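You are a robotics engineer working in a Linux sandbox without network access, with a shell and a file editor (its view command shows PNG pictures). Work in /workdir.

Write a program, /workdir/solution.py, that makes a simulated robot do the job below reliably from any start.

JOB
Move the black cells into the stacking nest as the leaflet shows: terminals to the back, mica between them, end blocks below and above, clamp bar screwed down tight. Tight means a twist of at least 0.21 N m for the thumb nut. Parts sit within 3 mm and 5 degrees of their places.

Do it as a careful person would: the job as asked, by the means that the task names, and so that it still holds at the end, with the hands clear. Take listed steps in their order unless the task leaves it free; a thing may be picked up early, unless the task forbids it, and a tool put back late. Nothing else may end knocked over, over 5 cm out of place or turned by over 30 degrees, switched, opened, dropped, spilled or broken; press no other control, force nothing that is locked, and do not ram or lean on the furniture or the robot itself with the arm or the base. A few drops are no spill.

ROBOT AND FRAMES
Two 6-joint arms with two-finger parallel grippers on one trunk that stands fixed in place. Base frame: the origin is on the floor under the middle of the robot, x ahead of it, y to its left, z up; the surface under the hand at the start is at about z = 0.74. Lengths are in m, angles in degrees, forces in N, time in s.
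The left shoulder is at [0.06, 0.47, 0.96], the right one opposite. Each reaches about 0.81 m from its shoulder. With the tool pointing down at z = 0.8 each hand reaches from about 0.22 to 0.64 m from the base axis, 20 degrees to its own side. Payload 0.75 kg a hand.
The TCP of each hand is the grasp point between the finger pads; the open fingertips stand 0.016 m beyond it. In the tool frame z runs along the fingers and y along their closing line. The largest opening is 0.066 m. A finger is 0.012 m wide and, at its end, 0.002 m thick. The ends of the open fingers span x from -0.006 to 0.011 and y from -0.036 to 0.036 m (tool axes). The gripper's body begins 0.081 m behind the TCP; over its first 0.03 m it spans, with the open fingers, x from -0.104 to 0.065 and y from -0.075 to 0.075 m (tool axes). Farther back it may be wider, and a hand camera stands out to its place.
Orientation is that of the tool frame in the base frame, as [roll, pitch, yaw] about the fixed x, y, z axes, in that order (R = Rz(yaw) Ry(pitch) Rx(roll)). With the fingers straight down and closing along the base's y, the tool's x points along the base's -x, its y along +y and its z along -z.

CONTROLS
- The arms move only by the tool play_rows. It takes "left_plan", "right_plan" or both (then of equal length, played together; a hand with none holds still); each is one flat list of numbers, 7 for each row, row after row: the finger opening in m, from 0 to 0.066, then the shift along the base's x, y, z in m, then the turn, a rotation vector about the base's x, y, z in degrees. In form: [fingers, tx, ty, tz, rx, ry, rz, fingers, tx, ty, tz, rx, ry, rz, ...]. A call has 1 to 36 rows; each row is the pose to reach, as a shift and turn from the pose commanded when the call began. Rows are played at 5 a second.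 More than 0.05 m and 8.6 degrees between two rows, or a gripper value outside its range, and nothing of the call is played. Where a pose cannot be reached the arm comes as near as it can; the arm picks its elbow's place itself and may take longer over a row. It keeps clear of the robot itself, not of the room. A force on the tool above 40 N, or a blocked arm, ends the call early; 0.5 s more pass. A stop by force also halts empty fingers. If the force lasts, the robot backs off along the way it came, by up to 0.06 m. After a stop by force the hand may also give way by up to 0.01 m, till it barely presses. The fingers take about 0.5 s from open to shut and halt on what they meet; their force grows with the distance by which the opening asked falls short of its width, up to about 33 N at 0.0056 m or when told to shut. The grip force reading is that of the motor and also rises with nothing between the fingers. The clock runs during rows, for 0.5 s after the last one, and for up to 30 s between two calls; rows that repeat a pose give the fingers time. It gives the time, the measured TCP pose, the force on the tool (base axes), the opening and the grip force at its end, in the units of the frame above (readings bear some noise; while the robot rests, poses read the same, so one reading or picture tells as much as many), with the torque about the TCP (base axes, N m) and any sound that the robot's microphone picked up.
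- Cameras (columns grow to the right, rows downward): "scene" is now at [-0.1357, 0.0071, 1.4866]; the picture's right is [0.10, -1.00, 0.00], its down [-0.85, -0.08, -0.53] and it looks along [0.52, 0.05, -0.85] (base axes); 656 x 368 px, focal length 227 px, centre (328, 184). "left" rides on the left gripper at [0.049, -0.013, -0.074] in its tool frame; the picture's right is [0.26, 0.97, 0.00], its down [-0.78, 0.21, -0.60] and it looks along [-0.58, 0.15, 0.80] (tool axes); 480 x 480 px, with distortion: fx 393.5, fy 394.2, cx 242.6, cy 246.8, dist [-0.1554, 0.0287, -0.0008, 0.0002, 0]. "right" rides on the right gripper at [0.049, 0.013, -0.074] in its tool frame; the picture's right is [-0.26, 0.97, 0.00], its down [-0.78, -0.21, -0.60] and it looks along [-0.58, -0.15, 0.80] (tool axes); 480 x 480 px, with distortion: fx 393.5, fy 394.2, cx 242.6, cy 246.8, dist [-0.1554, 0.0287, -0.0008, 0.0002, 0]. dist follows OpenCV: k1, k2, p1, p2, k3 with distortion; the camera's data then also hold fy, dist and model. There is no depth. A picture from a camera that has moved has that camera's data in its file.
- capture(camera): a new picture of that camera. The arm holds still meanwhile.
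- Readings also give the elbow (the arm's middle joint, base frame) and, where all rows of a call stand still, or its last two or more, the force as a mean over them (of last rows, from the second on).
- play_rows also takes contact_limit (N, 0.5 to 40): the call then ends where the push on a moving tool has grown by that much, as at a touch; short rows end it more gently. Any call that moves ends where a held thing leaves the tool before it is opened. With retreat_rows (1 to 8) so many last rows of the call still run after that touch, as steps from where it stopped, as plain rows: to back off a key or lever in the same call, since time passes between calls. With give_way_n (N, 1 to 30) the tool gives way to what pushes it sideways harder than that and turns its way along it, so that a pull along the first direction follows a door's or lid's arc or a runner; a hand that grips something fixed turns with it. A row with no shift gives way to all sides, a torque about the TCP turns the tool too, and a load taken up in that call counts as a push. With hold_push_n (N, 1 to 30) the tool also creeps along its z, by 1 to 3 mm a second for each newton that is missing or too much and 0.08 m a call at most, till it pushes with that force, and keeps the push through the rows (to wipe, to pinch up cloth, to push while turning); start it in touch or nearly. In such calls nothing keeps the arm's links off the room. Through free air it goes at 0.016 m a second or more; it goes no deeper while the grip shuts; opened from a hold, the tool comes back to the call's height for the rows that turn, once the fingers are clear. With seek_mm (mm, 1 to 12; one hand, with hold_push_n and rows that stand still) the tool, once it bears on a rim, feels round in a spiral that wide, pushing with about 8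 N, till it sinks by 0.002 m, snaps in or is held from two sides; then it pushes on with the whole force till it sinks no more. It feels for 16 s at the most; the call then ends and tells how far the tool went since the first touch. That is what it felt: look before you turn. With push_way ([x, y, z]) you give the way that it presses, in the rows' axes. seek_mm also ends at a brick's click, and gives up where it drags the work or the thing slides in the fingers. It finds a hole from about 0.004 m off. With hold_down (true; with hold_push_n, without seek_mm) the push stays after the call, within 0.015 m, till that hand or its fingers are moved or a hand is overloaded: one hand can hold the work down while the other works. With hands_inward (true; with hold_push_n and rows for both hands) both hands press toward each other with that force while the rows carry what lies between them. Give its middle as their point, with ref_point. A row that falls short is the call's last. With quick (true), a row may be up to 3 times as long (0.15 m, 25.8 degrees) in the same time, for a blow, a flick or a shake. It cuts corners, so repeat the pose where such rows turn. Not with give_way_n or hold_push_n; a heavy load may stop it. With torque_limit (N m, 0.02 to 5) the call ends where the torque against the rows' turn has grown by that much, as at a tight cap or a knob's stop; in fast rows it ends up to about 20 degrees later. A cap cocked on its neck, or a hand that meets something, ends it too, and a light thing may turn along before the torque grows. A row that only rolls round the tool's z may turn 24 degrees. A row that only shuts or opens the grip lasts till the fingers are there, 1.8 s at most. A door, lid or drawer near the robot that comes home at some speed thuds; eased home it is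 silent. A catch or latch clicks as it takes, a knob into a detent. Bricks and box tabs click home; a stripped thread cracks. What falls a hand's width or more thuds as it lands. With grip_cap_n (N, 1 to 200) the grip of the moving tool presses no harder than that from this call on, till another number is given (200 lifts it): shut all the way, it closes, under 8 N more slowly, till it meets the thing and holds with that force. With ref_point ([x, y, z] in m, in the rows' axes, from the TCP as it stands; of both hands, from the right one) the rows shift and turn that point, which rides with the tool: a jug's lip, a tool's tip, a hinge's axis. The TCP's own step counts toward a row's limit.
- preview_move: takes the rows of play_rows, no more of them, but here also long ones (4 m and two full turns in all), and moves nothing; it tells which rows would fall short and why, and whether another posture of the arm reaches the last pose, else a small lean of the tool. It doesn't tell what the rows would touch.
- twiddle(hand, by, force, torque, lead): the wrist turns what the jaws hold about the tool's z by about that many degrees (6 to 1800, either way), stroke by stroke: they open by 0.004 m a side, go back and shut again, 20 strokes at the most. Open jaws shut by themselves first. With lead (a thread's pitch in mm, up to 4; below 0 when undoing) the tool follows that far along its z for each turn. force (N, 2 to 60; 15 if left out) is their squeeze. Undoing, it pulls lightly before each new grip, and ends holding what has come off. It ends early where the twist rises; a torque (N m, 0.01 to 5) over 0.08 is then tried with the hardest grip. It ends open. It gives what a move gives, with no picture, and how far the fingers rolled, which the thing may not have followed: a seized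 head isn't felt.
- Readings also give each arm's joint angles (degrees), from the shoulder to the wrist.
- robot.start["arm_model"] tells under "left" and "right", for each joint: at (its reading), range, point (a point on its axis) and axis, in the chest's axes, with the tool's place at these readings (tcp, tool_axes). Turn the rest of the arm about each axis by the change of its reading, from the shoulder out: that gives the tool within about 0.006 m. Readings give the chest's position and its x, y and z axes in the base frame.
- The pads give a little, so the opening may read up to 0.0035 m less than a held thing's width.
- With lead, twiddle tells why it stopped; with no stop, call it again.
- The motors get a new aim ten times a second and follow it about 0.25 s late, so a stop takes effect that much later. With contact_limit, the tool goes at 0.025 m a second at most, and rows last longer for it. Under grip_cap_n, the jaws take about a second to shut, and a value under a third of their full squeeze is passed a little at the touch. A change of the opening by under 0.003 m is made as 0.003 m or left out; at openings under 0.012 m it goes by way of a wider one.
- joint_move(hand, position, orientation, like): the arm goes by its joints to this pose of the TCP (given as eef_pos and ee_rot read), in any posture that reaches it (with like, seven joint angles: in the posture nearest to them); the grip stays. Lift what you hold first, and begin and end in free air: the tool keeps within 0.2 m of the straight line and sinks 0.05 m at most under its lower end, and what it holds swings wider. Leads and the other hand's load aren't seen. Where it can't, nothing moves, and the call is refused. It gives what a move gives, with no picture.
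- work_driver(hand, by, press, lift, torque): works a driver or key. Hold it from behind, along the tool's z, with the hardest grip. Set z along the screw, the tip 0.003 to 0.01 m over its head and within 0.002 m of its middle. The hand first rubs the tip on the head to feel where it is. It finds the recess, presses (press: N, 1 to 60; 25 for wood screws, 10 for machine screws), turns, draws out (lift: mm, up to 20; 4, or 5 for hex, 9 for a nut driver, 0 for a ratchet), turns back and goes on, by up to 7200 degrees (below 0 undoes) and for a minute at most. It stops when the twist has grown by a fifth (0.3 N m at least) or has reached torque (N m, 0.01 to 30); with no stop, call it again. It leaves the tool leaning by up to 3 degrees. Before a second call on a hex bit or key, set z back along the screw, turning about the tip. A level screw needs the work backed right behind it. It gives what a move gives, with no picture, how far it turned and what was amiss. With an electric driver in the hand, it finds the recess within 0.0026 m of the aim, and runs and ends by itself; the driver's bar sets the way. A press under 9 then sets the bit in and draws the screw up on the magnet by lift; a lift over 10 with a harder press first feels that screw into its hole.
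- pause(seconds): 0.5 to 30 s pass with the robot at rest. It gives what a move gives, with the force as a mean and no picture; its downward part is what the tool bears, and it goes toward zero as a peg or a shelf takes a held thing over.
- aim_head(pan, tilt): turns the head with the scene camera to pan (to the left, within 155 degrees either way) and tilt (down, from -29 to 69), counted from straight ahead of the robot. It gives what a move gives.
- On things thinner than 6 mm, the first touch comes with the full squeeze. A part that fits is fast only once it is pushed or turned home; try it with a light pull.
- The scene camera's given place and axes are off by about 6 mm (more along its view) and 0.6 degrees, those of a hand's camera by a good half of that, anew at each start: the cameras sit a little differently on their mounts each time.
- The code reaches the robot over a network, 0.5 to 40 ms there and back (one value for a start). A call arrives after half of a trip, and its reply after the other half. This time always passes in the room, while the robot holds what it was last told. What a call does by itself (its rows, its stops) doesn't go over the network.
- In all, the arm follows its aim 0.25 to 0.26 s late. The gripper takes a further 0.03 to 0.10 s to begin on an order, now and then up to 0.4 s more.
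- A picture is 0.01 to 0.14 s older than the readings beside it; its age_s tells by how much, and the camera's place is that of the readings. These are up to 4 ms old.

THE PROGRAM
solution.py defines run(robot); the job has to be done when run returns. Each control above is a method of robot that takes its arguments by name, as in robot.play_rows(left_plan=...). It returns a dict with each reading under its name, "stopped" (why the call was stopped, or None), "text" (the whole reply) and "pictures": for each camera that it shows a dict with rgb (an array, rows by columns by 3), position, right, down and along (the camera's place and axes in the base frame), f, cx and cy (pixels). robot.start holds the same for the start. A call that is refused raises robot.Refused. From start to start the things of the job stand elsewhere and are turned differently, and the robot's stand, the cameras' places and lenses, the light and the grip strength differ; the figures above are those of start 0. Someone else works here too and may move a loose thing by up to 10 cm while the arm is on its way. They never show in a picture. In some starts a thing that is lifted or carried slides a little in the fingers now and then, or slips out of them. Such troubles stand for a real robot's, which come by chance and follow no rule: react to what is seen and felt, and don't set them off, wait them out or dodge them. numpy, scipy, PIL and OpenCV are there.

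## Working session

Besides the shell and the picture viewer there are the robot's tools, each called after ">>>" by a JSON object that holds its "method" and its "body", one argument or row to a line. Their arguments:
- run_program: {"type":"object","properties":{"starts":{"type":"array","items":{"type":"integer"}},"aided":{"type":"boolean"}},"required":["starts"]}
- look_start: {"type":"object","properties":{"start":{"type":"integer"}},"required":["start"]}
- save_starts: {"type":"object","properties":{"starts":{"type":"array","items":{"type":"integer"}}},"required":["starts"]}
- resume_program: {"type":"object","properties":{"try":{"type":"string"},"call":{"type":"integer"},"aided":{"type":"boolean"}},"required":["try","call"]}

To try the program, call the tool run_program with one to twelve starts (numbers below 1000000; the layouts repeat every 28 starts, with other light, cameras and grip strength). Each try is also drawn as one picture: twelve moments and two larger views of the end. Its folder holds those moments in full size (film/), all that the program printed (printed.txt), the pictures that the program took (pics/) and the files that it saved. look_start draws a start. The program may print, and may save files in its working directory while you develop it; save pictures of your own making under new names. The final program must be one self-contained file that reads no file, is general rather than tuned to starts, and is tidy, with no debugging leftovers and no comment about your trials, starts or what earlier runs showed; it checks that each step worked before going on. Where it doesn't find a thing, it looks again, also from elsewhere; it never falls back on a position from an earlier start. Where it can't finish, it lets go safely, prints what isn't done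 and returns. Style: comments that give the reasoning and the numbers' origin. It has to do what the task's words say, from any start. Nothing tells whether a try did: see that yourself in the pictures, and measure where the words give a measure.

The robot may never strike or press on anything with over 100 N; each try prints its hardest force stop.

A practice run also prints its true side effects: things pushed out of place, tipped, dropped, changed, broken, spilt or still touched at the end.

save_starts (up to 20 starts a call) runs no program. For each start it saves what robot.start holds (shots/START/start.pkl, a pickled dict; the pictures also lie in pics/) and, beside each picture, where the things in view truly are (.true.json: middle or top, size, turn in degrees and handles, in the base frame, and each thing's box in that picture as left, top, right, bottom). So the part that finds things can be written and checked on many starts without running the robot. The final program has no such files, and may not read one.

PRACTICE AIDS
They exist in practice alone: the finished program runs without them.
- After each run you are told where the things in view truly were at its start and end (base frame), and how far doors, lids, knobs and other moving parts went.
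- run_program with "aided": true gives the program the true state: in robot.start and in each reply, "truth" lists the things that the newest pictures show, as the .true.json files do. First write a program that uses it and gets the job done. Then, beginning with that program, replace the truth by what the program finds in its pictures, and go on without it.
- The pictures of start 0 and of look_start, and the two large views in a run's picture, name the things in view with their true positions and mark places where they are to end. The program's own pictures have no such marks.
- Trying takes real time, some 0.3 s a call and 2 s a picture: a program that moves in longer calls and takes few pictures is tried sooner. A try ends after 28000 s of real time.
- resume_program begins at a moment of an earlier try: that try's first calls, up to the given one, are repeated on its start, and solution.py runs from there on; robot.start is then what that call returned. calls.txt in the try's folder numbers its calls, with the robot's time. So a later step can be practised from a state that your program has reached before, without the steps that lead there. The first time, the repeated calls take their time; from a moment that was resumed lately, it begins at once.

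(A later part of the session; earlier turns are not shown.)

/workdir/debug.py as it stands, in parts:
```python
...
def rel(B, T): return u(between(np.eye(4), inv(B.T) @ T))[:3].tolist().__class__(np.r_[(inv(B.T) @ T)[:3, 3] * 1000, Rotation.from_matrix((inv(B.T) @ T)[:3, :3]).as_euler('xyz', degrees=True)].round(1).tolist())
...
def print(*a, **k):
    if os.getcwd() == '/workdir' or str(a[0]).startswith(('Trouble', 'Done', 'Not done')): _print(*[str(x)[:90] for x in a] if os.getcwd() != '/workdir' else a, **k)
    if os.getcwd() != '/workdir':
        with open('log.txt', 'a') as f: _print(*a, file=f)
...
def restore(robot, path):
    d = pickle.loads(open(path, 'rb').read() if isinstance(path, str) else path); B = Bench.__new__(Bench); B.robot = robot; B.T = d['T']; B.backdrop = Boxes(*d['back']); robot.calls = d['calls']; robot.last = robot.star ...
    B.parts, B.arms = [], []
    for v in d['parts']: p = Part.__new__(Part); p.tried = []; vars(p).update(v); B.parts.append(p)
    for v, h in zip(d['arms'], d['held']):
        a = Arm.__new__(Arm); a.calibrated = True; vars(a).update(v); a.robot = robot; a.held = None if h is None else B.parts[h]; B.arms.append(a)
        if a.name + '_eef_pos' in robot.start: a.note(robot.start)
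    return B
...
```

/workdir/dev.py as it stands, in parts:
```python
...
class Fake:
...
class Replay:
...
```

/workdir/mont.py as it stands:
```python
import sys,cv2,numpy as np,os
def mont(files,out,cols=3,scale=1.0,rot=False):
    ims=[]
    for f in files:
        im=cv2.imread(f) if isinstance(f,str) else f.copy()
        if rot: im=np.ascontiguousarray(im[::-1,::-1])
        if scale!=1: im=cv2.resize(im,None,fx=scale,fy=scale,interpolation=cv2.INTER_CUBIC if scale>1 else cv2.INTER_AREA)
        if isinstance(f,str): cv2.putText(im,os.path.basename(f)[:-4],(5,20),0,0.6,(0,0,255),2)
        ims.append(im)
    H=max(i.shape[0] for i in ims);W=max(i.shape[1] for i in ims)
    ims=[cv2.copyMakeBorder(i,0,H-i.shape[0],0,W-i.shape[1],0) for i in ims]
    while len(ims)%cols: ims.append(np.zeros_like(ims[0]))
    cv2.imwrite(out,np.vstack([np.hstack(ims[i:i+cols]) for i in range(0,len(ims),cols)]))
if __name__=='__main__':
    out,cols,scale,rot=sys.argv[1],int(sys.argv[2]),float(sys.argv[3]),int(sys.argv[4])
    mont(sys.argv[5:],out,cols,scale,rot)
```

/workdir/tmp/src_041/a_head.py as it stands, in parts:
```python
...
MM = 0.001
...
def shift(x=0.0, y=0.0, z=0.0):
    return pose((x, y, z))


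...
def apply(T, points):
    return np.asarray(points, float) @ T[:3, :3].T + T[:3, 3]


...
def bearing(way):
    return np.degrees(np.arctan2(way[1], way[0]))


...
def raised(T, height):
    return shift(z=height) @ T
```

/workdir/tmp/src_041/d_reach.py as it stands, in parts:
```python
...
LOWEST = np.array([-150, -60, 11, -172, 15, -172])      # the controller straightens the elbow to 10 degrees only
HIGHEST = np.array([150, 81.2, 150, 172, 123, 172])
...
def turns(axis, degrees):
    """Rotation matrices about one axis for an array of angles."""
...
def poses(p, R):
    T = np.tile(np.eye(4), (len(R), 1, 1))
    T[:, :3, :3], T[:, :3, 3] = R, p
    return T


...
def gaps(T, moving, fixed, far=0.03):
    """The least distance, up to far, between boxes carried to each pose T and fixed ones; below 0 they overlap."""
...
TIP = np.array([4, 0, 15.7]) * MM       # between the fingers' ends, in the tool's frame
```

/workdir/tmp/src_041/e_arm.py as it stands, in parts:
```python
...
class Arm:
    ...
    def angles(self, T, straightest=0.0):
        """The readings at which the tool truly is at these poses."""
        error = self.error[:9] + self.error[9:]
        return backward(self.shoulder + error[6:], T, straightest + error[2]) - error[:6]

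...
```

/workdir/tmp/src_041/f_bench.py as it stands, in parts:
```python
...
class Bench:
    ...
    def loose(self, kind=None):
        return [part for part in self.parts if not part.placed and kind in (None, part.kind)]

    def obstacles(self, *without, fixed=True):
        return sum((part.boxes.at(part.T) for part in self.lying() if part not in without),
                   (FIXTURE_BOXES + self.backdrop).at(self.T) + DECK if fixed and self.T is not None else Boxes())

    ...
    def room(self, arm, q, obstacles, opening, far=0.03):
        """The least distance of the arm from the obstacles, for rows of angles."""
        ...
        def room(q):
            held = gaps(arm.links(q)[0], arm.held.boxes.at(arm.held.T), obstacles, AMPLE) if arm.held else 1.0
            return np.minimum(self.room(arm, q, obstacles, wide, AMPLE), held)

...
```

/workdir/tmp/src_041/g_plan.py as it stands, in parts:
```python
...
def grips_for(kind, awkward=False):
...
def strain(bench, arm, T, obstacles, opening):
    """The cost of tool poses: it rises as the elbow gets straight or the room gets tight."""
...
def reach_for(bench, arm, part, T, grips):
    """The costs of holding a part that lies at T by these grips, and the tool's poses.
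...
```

View /workdir/tmp/m.png

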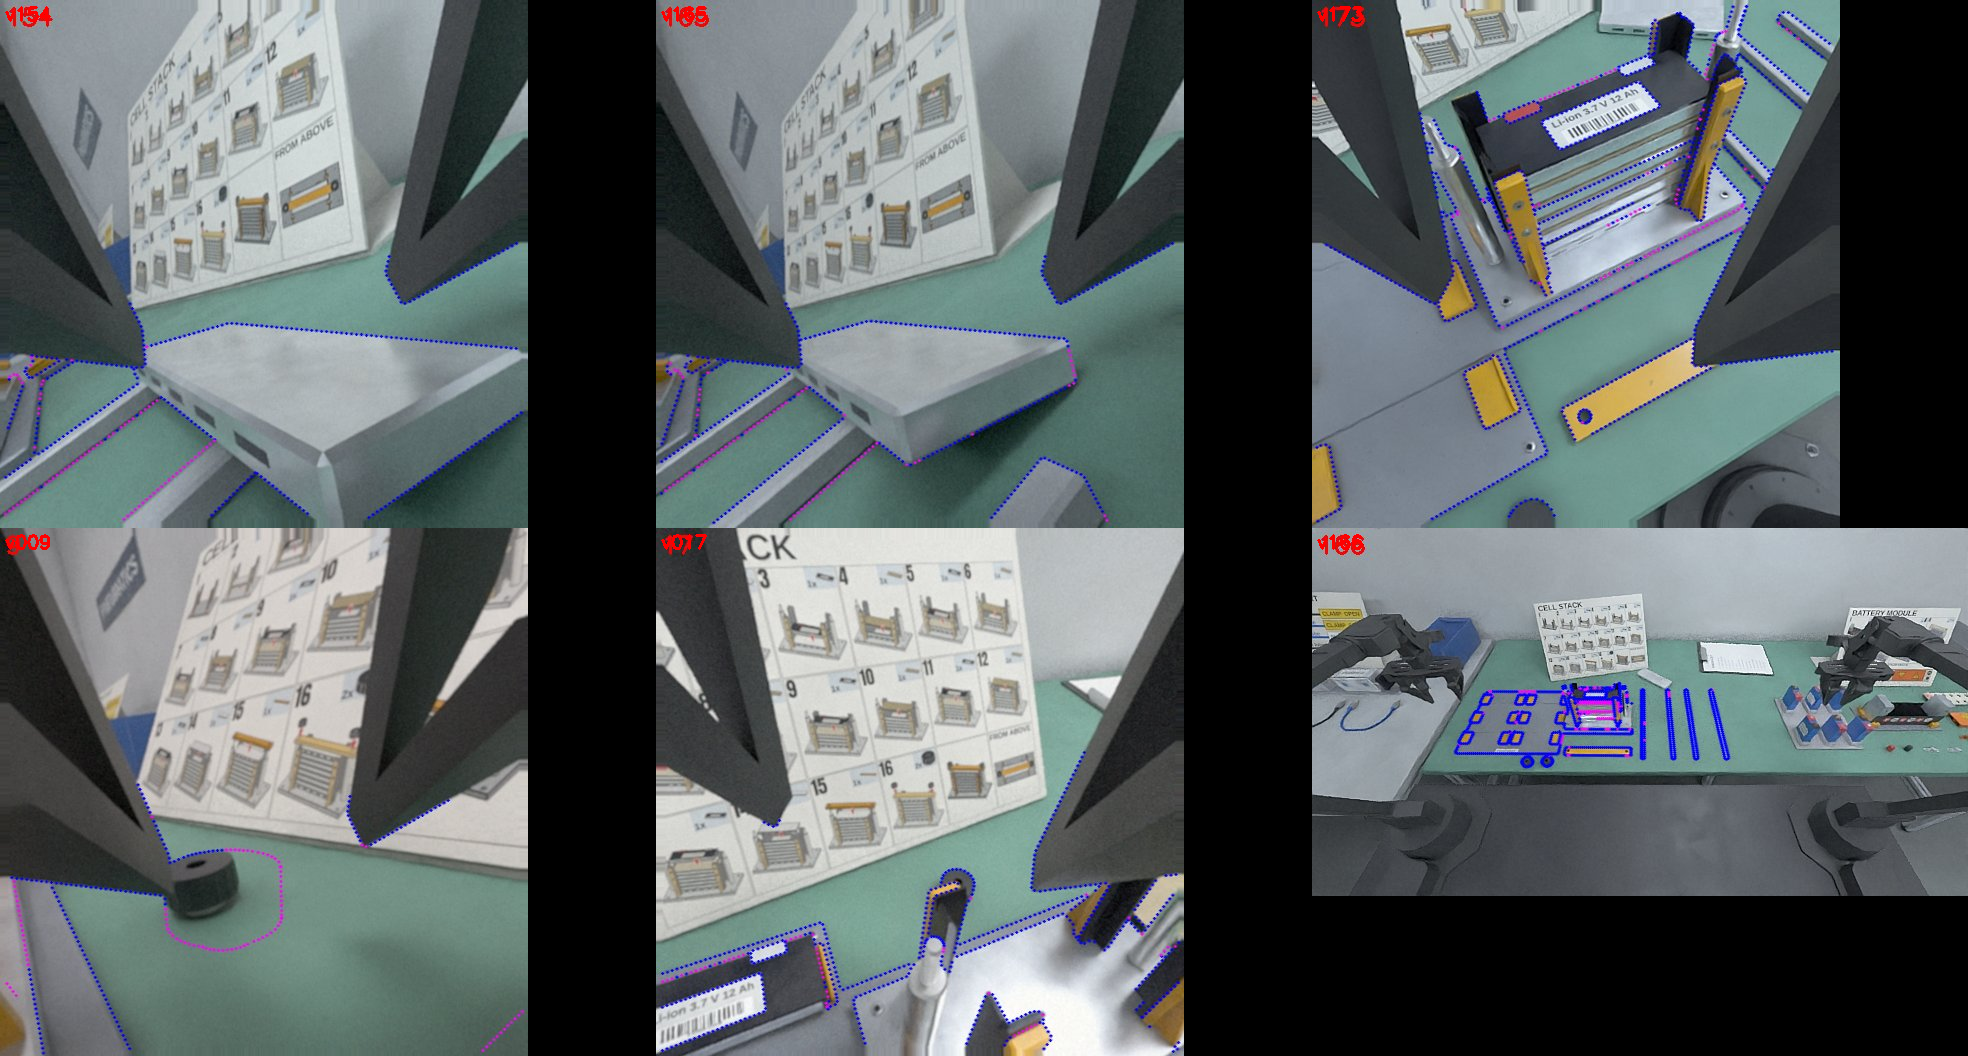

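```bash
cd /workdir && cat > t12.py <<'E'
from dev import *
B=restore(Replay(None),'runs/041_start157/ck48.pkl')
nut=[p for p in B.loose('nut') if rel(B,p.T)[0]>0][0]; print(rel(B,nut.T), B.T[:3,3]*1000, nut.T[:3,3]*1000)
print([ (T[:3,3]*1000).round().tolist() for T in B.backdrop.T])
obs=B.obstacles(nut)
for arm in B.arms:
    print(arm.name,'err',arm.error[:9]+arm.error[9:])
    top=apply(nut.T,(0,0,0.009))
    az,lean,roll=np.array(list(itertools.product(range(-60,61,4),range(20,86,3),range(0,360,15)))).T
    R=turns('z',bearing(top-arm.shoulder)+az)@turns('y',180-lean)@turns('z',roll)
    for name,pt,op in (('top',top,0.0),('side',apply(nut.T,(0,0,0.002)),0.046)):
        tools=poses(pt-R@TIP,R); q=arm.angles(tools)
        ok=((q>LOWEST+1)&(q<HIGHEST)).all(1); print(name,'reach',ok.sum())
        if ok.any():
            i=np.flatnonzero(ok); room=B.room(arm,q[i],obs,op)
            for k in np.argsort(-room)[:6]: print('  ',az[i[k]],lean[i[k]],roll[i[k]],q[i[k]],room[k]*1000)
E
python3 t12.py
```

```text
[118.9, 0.0, 9.2, -0.0, -0.1, -0.0] [530.3   6.  740. ] [649.2   5.2 749.2]
[[334.0, -600.0, 140.0], [334.0, -570.0, 140.0], [340.0, -540.0, 140.0], [340.0, -510.0, 140.0], [340.0, -480.0, 140.0], [346.0, -450.0, 140.0], [286.0, -150.0, 140.0], [280.0, -120.0, 140.0], [289.0, -90.0, 140.0], [271.0, -60.0, 140.0], [271.0, -30.0, 140.0], [265.0, 0.0, 140.0], [265.0, 30.0, 140.0], [259.0, 60.0, 140.0], [289.0, 90.0, 140.0], [253.0, 120.0, 140.0], [253.0, 150.0, 140.0], [247.0, 180.0, 140.0], [247.0, 210.0, 140.0], [250.0, 240.0, 140.0], [223.0, 570.0, 140.0]]
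left err [ 0.1 -0.6  0.9 -1.3  3.1 -1.4  0.   0.   0. ]
top reach 0
side reach 0
right err [-0.7  0.1  0.4  0.7  0.7  2.   0.   0.   0. ]
top reach 0
side reach 0
```

```bash
cd /workdir && cat >> t12.py <<'E'
for arm in B.arms:
    top=apply(nut.T,(0,0,0.009))
    lean=np.arange(20,86,5.)
    for roll in (0,180):
        R=turns('z',np.full(len(lean),bearing(top-arm.shoulder)))@turns('y',180-lean)@turns('z',np.full(len(lean),roll))
        q=arm.angles(poses(top-R@TIP,R)); print(arm.name,roll); print(np.c_[lean,q,B.room(arm,q,obs,0.0)*1000])
print(B.arms[0].robot.start.keys())
import pprint; pprint.pprint(Fake(0).start['arm_model']['right'])
E
python3 t12.py | tail -n +7 | cut -c1-170 | head -130
```

```text
top reach 0
side reach 0
left 0
[[  20.   -39.8   90.1    0.     1.9   66.6   -0.1  -23.1]
 [  25.   -39.8   90.7    0.     2.    61.    -0.2  -19. ]
 [  30.   -39.9   91.4    0.     2.2   55.2   -0.4  -15.5]
 [  35.   -39.9   92.4    0.     2.5   49.3   -0.5  -15.8]
 [  40.   -39.9   93.5    0.     2.8   43.2   -0.8  -18.5]
 [  45.   -40.    85.    19.6    3.7   27.1   -1.7  -22. ]
 [  50.   -40.    81.5   29.6    5.4   15.6   -3.4  -30.9]
 [  55.   -40.    79.9   36.1   10.4    5.8   -8.5  -28.9]
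 [  60.   -40.1   79.4   40.6   97.2   -1.6  -95.3  -22.6]
 [  65.   -40.1   79.7   43.6  170.6    5.6 -168.7  -33. ]
 [  70.   -40.1   80.6   45.5  175.4   13.3 -173.4  -29.1]
 [  75.   -40.1   82.2   46.2  177.    20.6 -175.   -29.3]
 [  80.   -40.2   84.3   45.9  177.8   27.3 -175.8  -29.3]
 [  85.   -40.2   86.9   44.4  178.3   33.5 -176.3  -34.3]]
left 180
[[ 20.  -39.8  90.3   0.    1.9  66.4 179.9 -22.9]
 [ 25.  -39.8  91.    0.    2.1  60.7 179.8 -25.4]
 [ 30.  -39.9  91.8   0.    2.3  54.9 179.6 -31.7]
 [ 35.  -39.9  92.8   0.    2.5  48.9 179.4 -31.3]
 [ 40.  -40.   89.5   9.    2.9  38.2 179.  -31. ]
 [ 45.  -40.   83.2  24.5   3.9  24.  178.  -31. ]
 [ 50.  -40.   80.7  32.7   5.9  13.4 176.  -29.2]
 [ 55.  -40.1  79.5  38.2  12.7   4.1 169.2 -28.8]
 [ 60.  -40.1  79.4  42.  138.7  -0.9  43.1 -41.6]
 [ 65.  -40.1  80.   44.6 171.9   6.8  10.  -36.9]
 [ 70.  -40.1  81.2  45.9 175.7  14.3   6.2 -46.5]
 [ 75.  -40.2  83.   46.2 177.1  21.4   4.8 -60.4]
 [ 80.  -40.2  85.4  45.4 177.8  27.9   4.1 -49.7]
 [ 85.  -40.2  88.2  43.4 178.3  33.8   3.7 -37.4]]
right 0
[[  20.    39.    89.7    0.    -0.5   69.1   -2.7  -25.1]
 [  25.    39.    90.3    0.    -0.5   63.5   -2.7  -23.5]
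 [  30.    39.    91.1    0.    -0.4   57.7   -2.8  -22.3]
 [  35.    39.    92.     0.    -0.3   51.8   -2.8  -17.2]
 [  40.    38.9   93.1    0.    -0.2   45.7   -2.9  -23.5]
 [  45.    38.9   89.1   10.6    0.1   34.1   -3.2  -24.4]
 [  50.    38.9   83.6   24.6    0.7   20.6   -3.8  -31. ]
 [  55.    38.9   81.4   32.2    2.3   10.2   -5.4  -28.8]
 [  60.    38.9   80.6   37.2   18.6    1.1  -21.8  -24.1]
 [  65.    38.9   80.8   40.5  173.7    6.  -176.8  -33.7]
 [  70.    38.9   81.6   42.5  176.5   13.9 -179.6  -29.1]
 [  75.    38.9   83.1   43.3  177.3   21.2 -180.5  -32.1]
 [  80.    38.8   85.2   42.9  177.7   27.9 -180.8  -32.1]
 [  85.    38.8   87.9   41.4  177.9   34.  -181.   -34.3]]
right 180
[[ 20.   39.   90.    0.   -0.5  68.8 177.3 -25.1]
 [ 25.   39.   90.6   0.   -0.5  63.2 177.3 -23.6]
 [ 30.   39.   91.4   0.   -0.4  57.3 177.2 -26.2]
 [ 35.   38.9  92.4   0.   -0.3  51.4 177.1 -33.5]
 [ 40.   38.9  93.6   0.   -0.2  45.2 177.  -34.5]
 [ 45.   38.9  85.9  18.2   0.2  29.7 176.7 -32.5]
 [ 50.   38.9  82.4  28.3   0.9  18.1 176.  -29.2]
 [ 55.   38.9  80.9  34.5   2.9   8.3 173.9 -28.8]
 [ 60.   38.9  80.6  38.8  72.1  -0.1 104.8 -41.6]
 [ 65.   38.9  81.   41.5 174.5   7.3   2.3 -36.9]
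 [ 70.   38.9  82.2  43.  176.7  14.9   0.2 -46.5]
 [ 75.   38.8  84.   43.3 177.4  22.   -0.5 -60.4]
 [ 80.   38.8  86.3  42.4 177.7  28.4  -0.9 -49.7]
 [ 85.   38.8  89.2  40.3 177.9  34.2  -1.  -37.4]]
dict_keys([])
{'at': [59.83, 9.43, 0.0, 69.3, 0.2, 102.18, 59.57],
 'axis': [[0.0, 0.0, 1.0],
          [-0.8645, 0.5026, 0.0],
          [0.0, 0.0, 0.0],
          [-0.8645, 0.5026, 0.0],
          [0.4929, 0.8478, 0.1954],
          [-0.8648, 0.502, 0.0034],
          [-0.0109, -0.012, -0.9999]],
 'point': [[0.06, -0.47, -0.0481],
           [0.06, -0.47, 0.0],
           [0.06, -0.47, 0.0],
           [0.1142, -0.3767, 0.2862],
           [0.2128, -0.2072, 0.3253],
           [0.2621, -0.1224, 0.3448],
           [0.261, -0.1236, 0.2401]],
 'range': [[-175.0, 175.0],
           [-104.0, 70.0],
           [0.0, 0.0],
           [2.0, 178.0],
           [-175.0, 175.0],
           [-105.0, 126.0],
           [-175.0, 175.0]],
 'slides': [False, False, False, False, False, False, False],
 'tcp': [0.26, -0.1248, 0.1451],
 'tool_axes': [[-0.9999, -0.0044, 0.0102],
               [-0.0045, 0.9999, -0.012],
               [-0.0101, -0.012, -0.9999]]}
```

```bash
cd /workdir && for d in runs/0[23]*_start* runs/041*; do [ -f $d/log.txt ] || continue; s=${d##*start}; first=$(grep -m1 CHECKPOINT $d/log.txt | awk '{print $2,$4}'); t=$(grep -E "^CHECKPOINT|isn't where it was" $d/log.txt | awk '/CHECKPOINT/{c=$2} /where/{printf "%s@%s ", $3, c}'); echo "${d#runs/} L$((s%28)) first[$first] $t"; done | awk '$3=="first[0"' | column -t | head -90
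```

```text
bash: column: command not found
```

```bash
cd /workdir && for d in runs/0[23]*_start* runs/041*; do [ -f $d/log.txt ] || continue; s=${d##*start}; first=$(grep -m1 CHECKPOINT $d/log.txt | awk '{print $2,$4}'); t=$(grep -E "^CHECKPOINT|isn't where it was" $d/log.txt | awk '/CHECKPOINT/{c=$2} /where/{printf "%s@%s ", $3, c}'); echo "${d#runs/} L$((s%28)) first[$first] $t"; done | awk '$3=="first[0"' | awk '{printf "%s %s %s %s %s %s| ", $1,$2,$5,$6,$7,$8} NR%4==0{print ""}'
```

```text
039_start101 L17    | 039_start104 L20    | 039_start108 L24    | 039_start110 L26 nut@14   | 
039_start113 L1    | 039_start66 L10    | 039_start68 L12    | 039_start71 L15    | 
039_start84 L0 nut@15   | 039_start87 L3    | 039_start97 L13    | 039_start98 L14 bar@13   | 
041_start141 L1    | 041_start143 L3    | 041_start148 L8    | 041_start152 L12    | 
041_start153 L13 cell@7 nut@15  | 041_start154 L14    | 041_start155 L15 nut@0   | 041_start157 L17 nut@0   | 
041_start158 L18    | 041_start160 L20    | 041_start164 L24    | 041_start166 L26    | 
```

```bash
cd /workdir && ls runs | tr '\n' ' ' | cut -c1-2500; echo; for d in runs/0[23]*_start* runs/041*; do [ -f $d/log.txt ] || continue; s=${d##*start}; t=$(grep -E "^CHECKPOINT|isn't where it was" $d/log.txt | awk '/CHECKPOINT/{c=$2} /where/{printf "%s@%s ", $3, c}'); [ -n "$t" ] && echo "${d#runs/} L$((s%28)) $t"; done
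```

```text
002_start1 004_start0 005_start13 006_start0 007_start13 008_start16 009_start16 010_start15 011_start15 012_start12 012_start3 013_start0 013_start26 014_start0 015_start0 016_start0 016_start10 016_start12 016_start15 016_start17 016_start20 016_start22 016_start26 016_start27 016_start3 016_start6 016_start7 017_start0 017_start13 017_start26 017_start3 018_start0 019_start26 020_start26 021_start26 022_start28 022_start29 022_start38 022_start40 022_start43 022_start45 022_start51 022_start54 023_start23 024_start23 025_start51 026_start29 026_start45 027_start45 028_start45 029_start45 030_start57 030_start59 030_start62 030_start69 030_start70 030_start73 030_start79 030_start82 031_start57 032_start57 033_start57 034_start57 035_start57 036_start57 037_start58 037_start60 037_start63 037_start65 037_start67 037_start75 037_start76 037_start85 038_start61 038_start64 038_start72 038_start74 038_start77 038_start78 038_start80 038_start81 038_start83 038_start86 039_start101 039_start104 039_start108 039_start110 039_start113 039_start66 039_start68 039_start71 039_start84 039_start87 039_start97 039_start98 040_start71 041_start141 041_start143 041_start148 041_start152 041_start153 041_start154 041_start155 041_start157 041_start158 041_start160 041_start164 041_start166 

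039_start110 L26 nut@14 
039_start84 L0 nut@15 
039_start98 L14 bar@13 
041_start153 L13 cell@7 nut@15 
041_start155 L15 nut@0 
041_start157 L17 nut@0 
```

```bash
cd /workdir && cat > t13.py <<'E'
from dev import *
import sys
def run_(ck):
    B=restore(Replay(None),ck)
    for a in B.arms: a.error[:]=0
    nut=[p for p in B.loose('nut') if rel(B,p.T)[0]>0][0]; print(ck,rel(B,nut.T), B.T[:3,3]*1000)
    obs=B.obstacles(nut); grips,effort=grips_for('nut',True); g0,e0=grips_for('nut')
    az,lean,roll=np.array(list(itertools.product(range(-30,31,6),range(20,66,3),range(0,360,15)))).T
    print('    '+' '.join(f'{y:4d}' for y in range(150,-151,-20)))
    for x in range(205,84,-15):
        row=[]
        for y in range(150,-151,-20):
            nut.T=B.T@shift(x*MM,y*MM,9*MM)
            if gaps(raised(nut.T,MM),nut.boxes,obs)[0]<0: row.append('   #'); continue
            c=min((reach_for(B,a,nut,nut.T,g0)[0]+e0).min() for a in B.arms)
            if not np.isfinite(c): c=min((reach_for(B,a,nut,nut.T,grips)[0]+effort).min() for a in B.arms)
            if np.isfinite(c): row.append(f'{c:4.1f}'); continue
            top=apply(nut.T,(0,0,0.009)); t=np.inf
            for arm in B.arms:
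                R=turns('z',bearing(top-arm.shoulder)+az)@turns('y',180-lean)@turns('z',roll)
                t=min(t,strain(B,arm,poses(top-R@TIP,R),obs,0.0).min())
            row.append('   t' if np.isfinite(t) else '   .')
        print(f'{x:3d}',' '.join(row),flush=True)
run_(sys.argv[1])
E
ls runs/041_start143/ck*.pkl runs/041_start166/ck*.pkl | sort -V | awk 'NR==1'; (python3 t13.py runs/041_start157/ck48.pkl > tmp/a.txt &  python3 t13.py $(ls runs/041_start143/ck*.pkl | sort -V | head -1) > tmp/b.txt; wait); cat tmp/a.txt tmp/b.txt
```

```text
runs/041_start143/ck18.pkl
runs/041_start157/ck48.pkl [118.9, 0.0, 9.2, -0.0, -0.1, -0.0] [530.3   6.  740. ]
     150  130  110   90   70   50   30   10  -10  -30  -50  -70  -90 -110 -130 -150
205    #    #    #    #    #    #    #    #    #    #    #    #    #    #    #    #
190    #    #    #    #    #    #    #    #    #    #    #    #    #    #    #    #
175    #    #    #    #    #    #    #    #    #    #    #    #    .    .  1.8  1.0
160    #    #    #    #    .    .    .    .    .    .    .    .    t  1.0  0.6  0.9
145  1.0  0.3  0.6  1.6  3.5    .    .    .    .    .    .    t  1.5  0.8    #    #
130    #    #    #  1.3    t    t    .    .    .    .    .    t  1.3  1.4    #    #
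115    #    #    #  1.0    t    t    .    .    .    .    t  3.4  1.4  2.7    #    #
100    #    #    #  1.7    t    .    .    .    .    .    t    t  1.6  1.8    #    #
 85    #    #    #    t    t    .    .    .    .    .    .    t    t  2.0    #    #
runs/041_start143/ck18.pkl [100.4, 53.3, 9.6, -0.1, -0.1, -0.0] [485.7  49.1 740. ]
     150  130  110   90   70   50   30   10  -10  -30  -50  -70  -90 -110 -130 -150
205    #    #    #    #    #    #    #    #    #    #    #    .    .    #    #    #
190    #    #    #    #    #    #    #    #    #    #    #    .    .    #    #    #
175    #    #    #    #    #    #    #    #    #    #    #    .    t    #    #    #
160  0.1  0.1  0.1  0.1    #    #    #    #    #    #    #    t  1.4    #    #    #
145  0.0  0.0  0.1  0.1  0.1  0.1  0.2  0.4  1.0  1.3    t  1.9  0.6  0.3  0.3    #
130    #    #    #  0.1  0.1  0.1  0.1  0.3  0.7  1.4    t  1.0  0.4  0.2  0.3    #
115    #    #    #  0.1  0.1  0.4  0.5  0.3  0.4  1.1    t  1.5  0.4  0.1  0.3    #
100    #    #    #  0.4  0.8  0.7  0.7  0.2  0.4  1.0  1.6  3.9  1.2  0.7    #    #
 85    #    #    #  1.1  2.3  1.6  1.1  0.7  2.3  1.6    t    t    t  1.2    #    #
```

```bash
cd /workdir && for d in runs/039_start* runs/041_start*; do awk -v d=${d#runs/} '/take /{t=$0} /at grip/{g=$0} /opening/{ if (t !~ /nut/ && t !~ /tilt-?0.0 yaw(-?0.0|-?180.0) /) {split(t,a," "); split(g,b,"]"); print d, a[2],a[3],a[4],a[5],a[6],a[8],a[9], b[1], $2}} /get down/{split(t,a," "); print d,a[2],a[3],a[4],a[5],a[6],a[8],a[9],"NOT DOWN"} / tow /{print d, $0}' $d/log.txt; done | cut -c1-190
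```

```text
039_start104 block left lean45.0 tilt-15.0 yaw0.0 al60.6 d-3.4     at grip [-0.3 -1.2  1.1  0.1 -0.1 -0.1 0.0528
039_start108 block right lean-40.0 tilt0.0 yaw-6.7 al0.0 d-4.0     at grip [-0.7  1.3 -1.   0.1  0.5  0.  0.0529
039_start110 block right lean50.0 tilt-0.0 yaw-13.5 al15.0 d-4.0     at grip [ 1.2  0.3  0.8  0.2 -0.2  0.1 0.0521
039_start113 cell left lean-25.0 tilt-5.0 yaw180.0 al0.0 d-6.3     at grip [-0.6 -0.5  0.1  0.1  0.1 -0.1 0.0515
039_start68 block right lean55.0 tilt0.0 yaw159.8 al-30.0 d0.3     at grip [ 1.4 -1.5  0.2  0.5 -0.8  0.1 0.0515
039_start71 block right lean-40.0 tilt-5.0 yaw-27.0 al0.0 d1.1 NOT DOWN
039_start87 block right lean-40.0 tilt0.0 yaw-27.0 al-0.0 d-2.2 NOT DOWN
039_start87 block right lean-40.0 tilt0.0 yaw-27.0 al-15.0 d-1.5 NOT DOWN
039_start87 block right lean50.0 tilt-0.0 yaw153.0 al-45.0 d2.1 NOT DOWN
039_start87 block right lean50.0 tilt0.0 yaw153.0 al-45.0 d1.2 NOT DOWN
039_start87 block right lean50.0 tilt0.0 yaw153.0 al-45.0 d1.4 NOT DOWN
039_start87 block right lean-40.0 tilt0.0 yaw-27.0 al-15.0 d-2.4 NOT DOWN
039_start87 block right lean50.0 tilt5.0 yaw153.0 al-30.0 d1.1 NOT DOWN
039_start87 block right lean50.0 tilt5.0 yaw153.0 al-45.0 d0.5 NOT DOWN
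039_start87 block right lean50.0 tilt5.0 yaw153.0 al-60.1 d2.9     at grip [-0.2 -0.1  1.2 -0.7  0.2 -0.1 0.0528
039_start87 block right lean-40.0 tilt0.0 yaw159.8 al15.0 d-1.9     at grip [ 1.5  0.2  0.1  0.3 -0.3 -0.2 0.0525
039_start97 block right lean-40.0 tilt0.0 yaw-20.3 al0.0 d-1.7     at grip [ 0.8 -0.1  0.7  0.4 -0.2  0.4 0.0525
039_start98 cell left lean-30.0 tilt0.0 yaw173.2 al-15.0 d-4.0     at grip [-0.1 -0.6  0.7 -0.1  0.1 -0.3 0.0534
039_start98 bar left lean-30.0 tilt0.0 yaw-173.2 al45.0 d-2.0     at grip [-1.4  0.   0.1 -0.1  0.2  0.1 0.0238
041_start141 cell left lean-25.0 tilt-5.0 yaw180.0 al-0.0 d-6.3     at grip [ 0.4 -0.1 -2.  -0.1 -0.1  0.1 0.0515
041_start143 block right lean-45.0 tilt-0.0 yaw-20.0 al-30.1 d-0.5     at grip [ 1.6 -0.1  1.5  0.2 -0.4  0.  0.0515
041_start148 block right lean-45.0 tilt-0.0 yaw160.0 al15.0 d0.2     at grip [ 0.8 -1.7  0.9  0.2  0.   0.1 0.0522
041_start152 block right lean55.0 tilt-0.0 yaw160.0 al-30.0 d0.2 NOT DOWN
041_start152 block right lean55.0 tilt-0.0 yaw160.0 al-60.0 d0.8     at grip [-0.  -0.6  0.9  0.1  0.1 -0.3 0.0
041_start153 block right lean-40.0 tilt0.0 yaw-20.0 al0.0 d-1.6     at grip [ 1.4  0.6  1.6  0.3 -0.5  0.3 0.0537
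041_start154 cell left lean-30.0 tilt0.0 yaw173.3 al-15.0 d-4.0     at grip [-0.8  0.3 -0.9  0.1  0.3  0.2 0.0534
041_start155     tow 3.2306821356950417 lean30.0 tilt0.0 yaw102.1 x0.0 al-48.8 d6.0 [-15.5 -58.    0. ] [187.0, -203.0, 4.6, 0.4, 4.4, 11.5] [179.8, -260.0, 6.0, 0.0, 0.0, 1.8]
041_start155 block right lean-40.0 tilt0.0 yaw-20.0 al15.0 d-1.1 NOT DOWN
041_start155 block right lean-35.0 tilt-5.0 yaw-20.0 al-15.0 d1.6     at grip [ 1.1  0.4  1.  -0.  -0.4 -0.1 0.0522
041_start158 block right lean-35.0 tilt0.0 yaw-20.0 al0.0 d-4.0     at grip [ 1.9 -0.6 -0.5 -0.1 -0.4 -0.1 0.0517
041_start160 block right lean-40.0 tilt-5.0 yaw-20.0 al0.0 d-6.3     at grip [ 1.3  0.3 -1.2 -0.2 -0.1 -0.1 0.0526
041_start166 block right lean-40.0 tilt0.0 yaw173.3 al60.0 d-0.1     at grip [-0.1  1.   0.5  0.  -0.   0.4 0.0519
```

```bash
cd /workdir && grep -n -E "Trouble|CHECKPOINT 1[3-6]|caught|STOP" runs/041_start143/log.txt | cut -c1-150; n=$(grep -n "isn't on its stud" runs/041_start143/log.txt | head -1 | cut -d: -f1); sed -n "$((n-22)),$((n+3))p" runs/041_start143/log.txt | cut -c1-200;  n=$(grep -n "isn't on its stud" runs/041_start143/log.txt | tail -1 | cut -d: -f1); sed -n "$((n-12)),$((n+40))p" runs/041_start143/log.txt | grep -v " head "| cut -c1-200
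```

```text
382:    STOP F[-7.0, 1.5, -2.0] T[0.05, -0.1, -0.06] stopped in row 11 (left hand): the held thing left the tool; the commanded pose is now the measur
383:Trouble: the left arm was stopped on its way: stopped in row 11 (left hand): the held thing left the tool; the commanded pose is now the measured 
466:    STOP F[0.8, -0.3, -3.0] T[-0.01, -0.11, -0.08] stopped in row 6 (left hand): the held thing left the tool; the commanded pose is now the measu
467:Trouble: the left arm was stopped on its way: stopped in row 6 (left hand): the held thing left the tool; the commanded pose is now the measured o
535:CHECKPOINT 13 call 506 t=991.5,1025.8 cpu=256
545:    STOP F[0.2, 0.4, -2.8] T[-0.09, -0.05, 0.01] stopped in row 5 (left hand): the held thing left the tool; the commanded pose is now the measure
546:Trouble: the left arm was stopped on its way: stopped in row 5 (left hand): the held thing left the tool; the commanded pose is now the measured o
569:CHECKPOINT 13 call 526 t=1068.0,1072.9 cpu=261
595:    caught
604:    caught
622:    caught
631:    caught
664:    caught
675:    caught
682:    caught
693:CHECKPOINT 14 call 659 t=1241.8,1079.0 cpu=292
716:CHECKPOINT 15 call 681 t=1276.0,1079.0 cpu=299
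739:    STOP F[-2.7, 1.1, 1.5] T[-0.16, -0.27, -0.26] stopped in row 7 (left hand): the torque grew by the amount asked; the commanded pose is now the
753:CHECKPOINT 15 call 791 t=1551.3,1079.0 cpu=303
789:CHECKPOINT 16 call 838 t=1557.5,1608.7 cpu=311
826:    STOP F[-1.2, -0.2, -4.2] T[-0.01, -0.18, -0.36] stopped in row 8 (right hand): the torque grew by the amount asked; the commanded pose is now 
830:    STOP F[-1.0, -2.1, 2.6] T[0.01, -0.09, 0.01] stopped in row 8 (right hand): the held thing left the tool; the commanded pose is now the measur
834:    STOP F[-2.2, -1.9, 3.2] T[0.02, -0.04, 0.02] stopped in row 7 (right hand): the held thing left the tool; the commanded pose is now the measur
838:    STOP F[-0.5, -1.1, -0.5] T[0.04, -0.07, -0.02] stopped in row 8 (right hand): the held thing left the tool; the commanded pose is now the meas
842:    STOP F[0.6, -2.4, -1.0] T[-0.1, 0.15, 0.05] stopped in row 7 (right hand): the held thing left the tool; the commanded pose is now the measure
846:Trouble: a nut isn't on its stud
866:CHECKPOINT 15 call 1024 t=1557.5,2017.6 cpu=322
868:CHECKPOINT 16 call 1026 t=1557.5,2019.1 cpu=322
873:    STOP F[-0.3, 0.8, -4.5] T[0.04, -0.02, 0.02] stopped in row 5 (right hand): the torque grew by the amount asked; the commanded pose is now the
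877:    STOP F[-1.3, -2.1, 1.2] T[0.03, -0.03, -0.01] stopped in row 9 (right hand): the held thing left the tool; the commanded pose is now the measu
881:Trouble: a nut isn't on its stud
901:CHECKPOINT 15 call 1062 t=1557.5,2075.8 cpu=326
903:CHECKPOINT 16 call 1064 t=1557.5,2077.3 cpu=326
908:    STOP F[-3.4, -1.6, -3.5] T[0.02, -0.14, -0.21] stopped in row 3 (right hand): the torque grew by the amount asked; the commanded pose is now t
918:    STOP F[-4.4, -2.4, 0.2] T[-0.01, -0.11, -0.07] stopped in row 4 (right hand): the held thing left the tool; the commanded pose is now the meas
927:CHECKPOINT 16 call 1127 t=1557.5,2170.1 cpu=331
    twists [0.04, 0.05, 0.06, 0.05, 0.06, 0.04, 0.11]
    stroke 18 1 F[9.2, 9.0, 0.5] T[-0.02, 0.22, 0.11]  [ 0.1 -0.   0.2] 7 22
    STOP F[-1.2, -0.2, -4.2] T[-0.01, -0.18, -0.36] stopped in row 8 (right hand): the torque grew by the amount asked; the commanded pose is now the measured one
    stroke 19 0 F[19.7, 18.7, -1.6] T[0.16, 0.12, 0.03]  [-1.1 -4.4  1.1] 6 22
  look225 c976 right fix 344/355 d=[-0.3 -0.1  0.1 -0.1 -0.   0.1] | 49/55 d=[ 0.   0.2 -0.1 -0.1 -0.  -0. ]
    nut [0.0, -96.8, 166.4, -0.1, -0.0, -0.0] 0.8166666666666667
    STOP F[-1.0, -2.1, 2.6] T[0.01, -0.09, 0.01] stopped in row 8 (right hand): the held thing left the tool; the commanded pose is now the measured one
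    stroke 20 5 F[4.2, 3.5, -1.0] T[-0.07, 0.03, 0.02]  [-22.5 -22.1  -0.2] 10 22
  look226 c986 right fix 346/368 d=[ 0.1  0.1  0.   0.  -0.   0. ] | 54/60 d=[ 0.1  0.1 -0.  -0.  -0.  -0. ]
    nut [0.1, -96.9, 166.4, -0.0, -0.0, -0.0] 0.8307692307692308
    STOP F[-2.2, -1.9, 3.2] T[0.02, -0.04, 0.02] stopped in row 7 (right hand): the held thing left the tool; the commanded pose is now the measured one
    stroke 21 4 F[4.2, 4.9, 0.2] T[-0.09, 0.07, -0.01]  [-22.  -23.3   4.8] 9 22
  look227 c996 right fix 356/378 d=[-0.1  0.2  0.1  0.  -0.   0. ] | 57/60 d=[ 0.   0.2 -0.1 -0.  -0.  -0. ]
    nut [0.0, -96.8, 166.3, -0.0, -0.0, -0.0] 0.8769230769230769
    STOP F[-0.5, -1.1, -0.5] T[0.04, -0.07, -0.02] stopped in row 8 (right hand): the held thing left the tool; the commanded pose is now the measured one
    stroke 22 3 F[3.5, 3.5, -1.4] T[-0.08, 0.05, -0.01]  [-17.6 -30.2  -2. ] 10 22
  look228 c1004 right fix 349/372 d=[-0.1 -0.1 -0.  -0.   0.   0. ] | 58/62 d=[ 0.   0.2 -0.  -0.1 -0.  -0. ]
    nut [0.0, -96.8, 166.3, -0.1, -0.0, -0.0] 0.8656716417910447
    STOP F[0.6, -2.4, -1.0] T[-0.1, 0.15, 0.05] stopped in row 7 (right hand): the held thing left the tool; the commanded pose is now the measured one
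    stroke 23 2 F[4.9, 3.8, -0.4] T[-0.05, 0.09, 0.02]  [-19.3 -26.8  -2.8] 9 22
  look229 c1014 right fix 352/367 d=[-0.3 -0.3  0.1 -0.   0.   0. ] | 58/62 d=[ 0.1  0.2  0.1 -0.1 -0.  -0. ]
    nut [0.1, -96.8, 166.4, -0.1, -0.0, -0.0] 0.8656716417910447
Trouble: a nut isn't on its stud
      head cell [0.0, -1.3, 39.5, -0.1, 0.3, 0.3] 1 2
      head cell [0.8, 0.1, 57.0, -0.5, -2.5, -0.2] 0 0
      head cell [0.4, -1.0, 75.8, 0.6, -3.3, -0.2] 0 0
  look233 c1028 right fix 393/418 d=[-0.3 -0.2  0.6  0.2  0.1 -0. ] | 60/60 d=[-0.   0.1 -0.  -0.1 -0.  -0. ]
    nut [-0.0, -96.9, 166.2, -0.1, -0.0, -0.0] 0.9230769230769231
  look234 c1032 right fix 346/369 d=[-0.1 -0.1  0.3 -0.1 -0.   0. ] | 60/60 d=[ 0.1  0.2  0.2 -0.1 -0.  -0. ]
    nut [0.1, -96.8, 166.3, -0.1, -0.0, -0.0] 0.9230769230769231
    STOP F[-0.3, 0.8, -4.5] T[0.04, -0.02, 0.02] stopped in row 5 (right hand): the torque grew by the amount asked; the commanded pose is now the measured one
    stroke 0 0 F[1.8, 0.8, -0.8] T[0.07, 0.21, 0.17]  [-0.7 -4.   0.4] 4 22
  look235 c1042 right fix 348/365 d=[ 0.1  0.1 -0.1 -0.  -0.   0. ] | 56/64 d=[ 0.   0.3  0.  -0.1 -0.   0. ]
    nut [0.0, -96.7, 166.2, -0.1, -0.0, 0.0] 0.8115942028985508
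    STOP F[-1.3, -2.1, 1.2] T[0.03, -0.03, -0.01] stopped in row 9 (right hand): the held thing left the tool; the commanded pose is now the measured one
    stroke 1 5 F[4.4, 3.7, -0.2] T[-0.05, 0.07, 0.0]  [-18.9 -27.3  -0.1] 10 22
  look236 c1052 right fix 353/369 d=[ 0.1  0.   0.2  0.  -0.  -0. ] | 57/62 d=[-0.   0.3 -0.  -0.1 -0.  -0. ]
    nut [-0.0, -96.7, 166.2, -0.1, -0.0, -0.0] 0.8507462686567164
Trouble: a nut isn't on its stud
  look237 c1060 scene fix 648/741 d=[ 2.4  0.2 -1.8 -0.2  0.   0.2]
  look238 c1062 right fix 425/507 d=[-0.6  0.5 -0.1  0.   0.   0.1] | 26/26 d=[ 0.3 -0.4 -0.   0.1  0.   0.1]
    missing []
CHECKPOINT 15 call 1062 t=1557.5,2075.8 cpu=326
  look239 c1064 right fix 416/504 d=[ 0.   0.1 -0.2 -0.  -0.   0. ] | 27/27 d=[-0.   0.1 -0.  -0.1 -0.2  0.2]
CHECKPOINT 16 call 1064 t=1557.5,2077.3 cpu=326
  look240 c1066 right fix 360/389 d=[-0.4  0.   1.   0.2  0.   0. ] | 49/56 d=[ 0.   0.2  0.  -0.1 -0.   0. ]
    nut [0.0, -96.8, 166.2, -0.1, -0.0, 0.0] 0.8032786885245902
  look241 c1070 right fix 361/375 d=[-0.1  0.  -0.1 -0.   0.  -0. ] | 60/65 d=[ 0.   0.3  0.1 -0.1 -0.   0. ]
    nut [0.0, -96.7, 166.3, -0.1, -0.0, 0.0] 0.8571428571428571
    STOP F[-3.4, -1.6, -3.5] T[0.02, -0.14, -0.21] stopped in row 3 (right hand): the torque grew by the amount asked; the commanded pose is now the measured one
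    stroke 0 0 F[1.6, 0.6, 5.0] T[0.14, 0.05, 0.09]  [-0.  -0.8  0.3] 0 22
  look242 c1080 right fix 373/381 d=[-0.  -0.4  0.1 -0.   0.  -0. ] | 61/66 d=[ 0.   0.3  0.1 -0.1 -0.   0. ]
    nut [0.0, -96.7, 166.3, -0.1, -0.0, 0.0] 0.8591549295774648
    stroke 1 5 F[-9.0, -9.2, 4.8] T[-0.12, 0.32, 0.14]  [-8.8 -9.8  0.3] 10 22
  look243 c1088 right fix 355/373 d=[ 0.2  0.1  0.   0.  -0.1  0. ] | 54/62 d=[-0.   0.2 -0.1 -0.1  0.   0. ]
    nut [-0.0, -96.8, 166.3, -0.1, -0.0, 0.0] 0.8059701492537313
    stroke 2 4 F[-8.0, -7.7, 4.1] T[-0.11, 0.24, 0.14]  [-7.7 -7.1 -0.2] 10 22
  look244 c1097 right fix 355/375 d=[-0.2  0.   0.2 -0.   0.   0. ] | 54/62 d=[ 0.   0.2  0.1 -0.  -0.   0. ]
    nut [0.0, -96.8, 166.4, -0.0, -0.0, 0.0] 0.8059701492537313
    STOP F[-4.4, -2.4, 0.2] T[-0.01, -0.11, -0.07] stopped in row 4 (right hand): the held thing left the tool; the commanded pose is now the measured one
    stroke 3 3 F[4.8, 4.3, -1.0] T[-0.1, 0.05, 0.04]  [-7.  -6.2  3.3] 4 22
  look245 c1107 right fix 356/372 d=[ 0.1 -0.  -0.1 -0.  -0.   0. ] | 54/62 d=[-0.   0.2  0.1 -0.  -0.   0. ]
    nut [-0.0, -96.8, 166.4, -0.0, -0.0, 0.0] 0.8059701492537313
```

```bash
cd /workdir && grep -n -E "Trouble|CHECKPOINT 1[3-6]|caught|STOP" runs/041_start154/log.txt | cut -c1-150 | head -60
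```

```text
437:CHECKPOINT 13 call 421 t=830.3,863.1 cpu=293
475:CHECKPOINT 14 call 461 t=927.9,869.2 cpu=317
515:    caught
563:    caught
585:    STOP F[-5.1, 6.9, -2.1] T[-0.11, -0.05, -0.02] stopped in row 15 (left hand): the held thing left the tool; the commanded pose is now the meas
586:Trouble: the left arm was stopped on its way: stopped in row 15 (left hand): the held thing left the tool; the commanded pose is now the measured 
609:CHECKPOINT 14 call 592 t=1096.1,869.2 cpu=347
636:CHECKPOINT 15 call 622 t=1133.1,869.2 cpu=354
668:    STOP F[2.2, -0.7, -4.3] T[-0.18, 0.03, -0.23] stopped in row 11 (left hand): the torque grew by the amount asked; the commanded pose is now th
684:CHECKPOINT 15 call 750 t=1507.5,869.2 cpu=359
724:    caught
733:    caught
776:    caught
789:    caught
840:    caught
896:Trouble: the nut didn't get to its seat
916:CHECKPOINT 15 call 1010 t=1513.9,1803.3 cpu=409
956:    caught
1100:Trouble: the nut didn't get to its seat
1120:CHECKPOINT 15 call 1245 t=1513.9,2069.8 cpu=463
1251:CHECKPOINT 16 call 1420 t=1513.9,2273.5 cpu=497
1280:    STOP F[-4.3, -2.4, -3.3] T[0.03, -0.32, -0.19] stopped in row 4 (right hand): the torque grew by the amount asked; the commanded pose is now 
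1292:CHECKPOINT 16 call 1537 t=1513.9,2621.2 cpu=504
```

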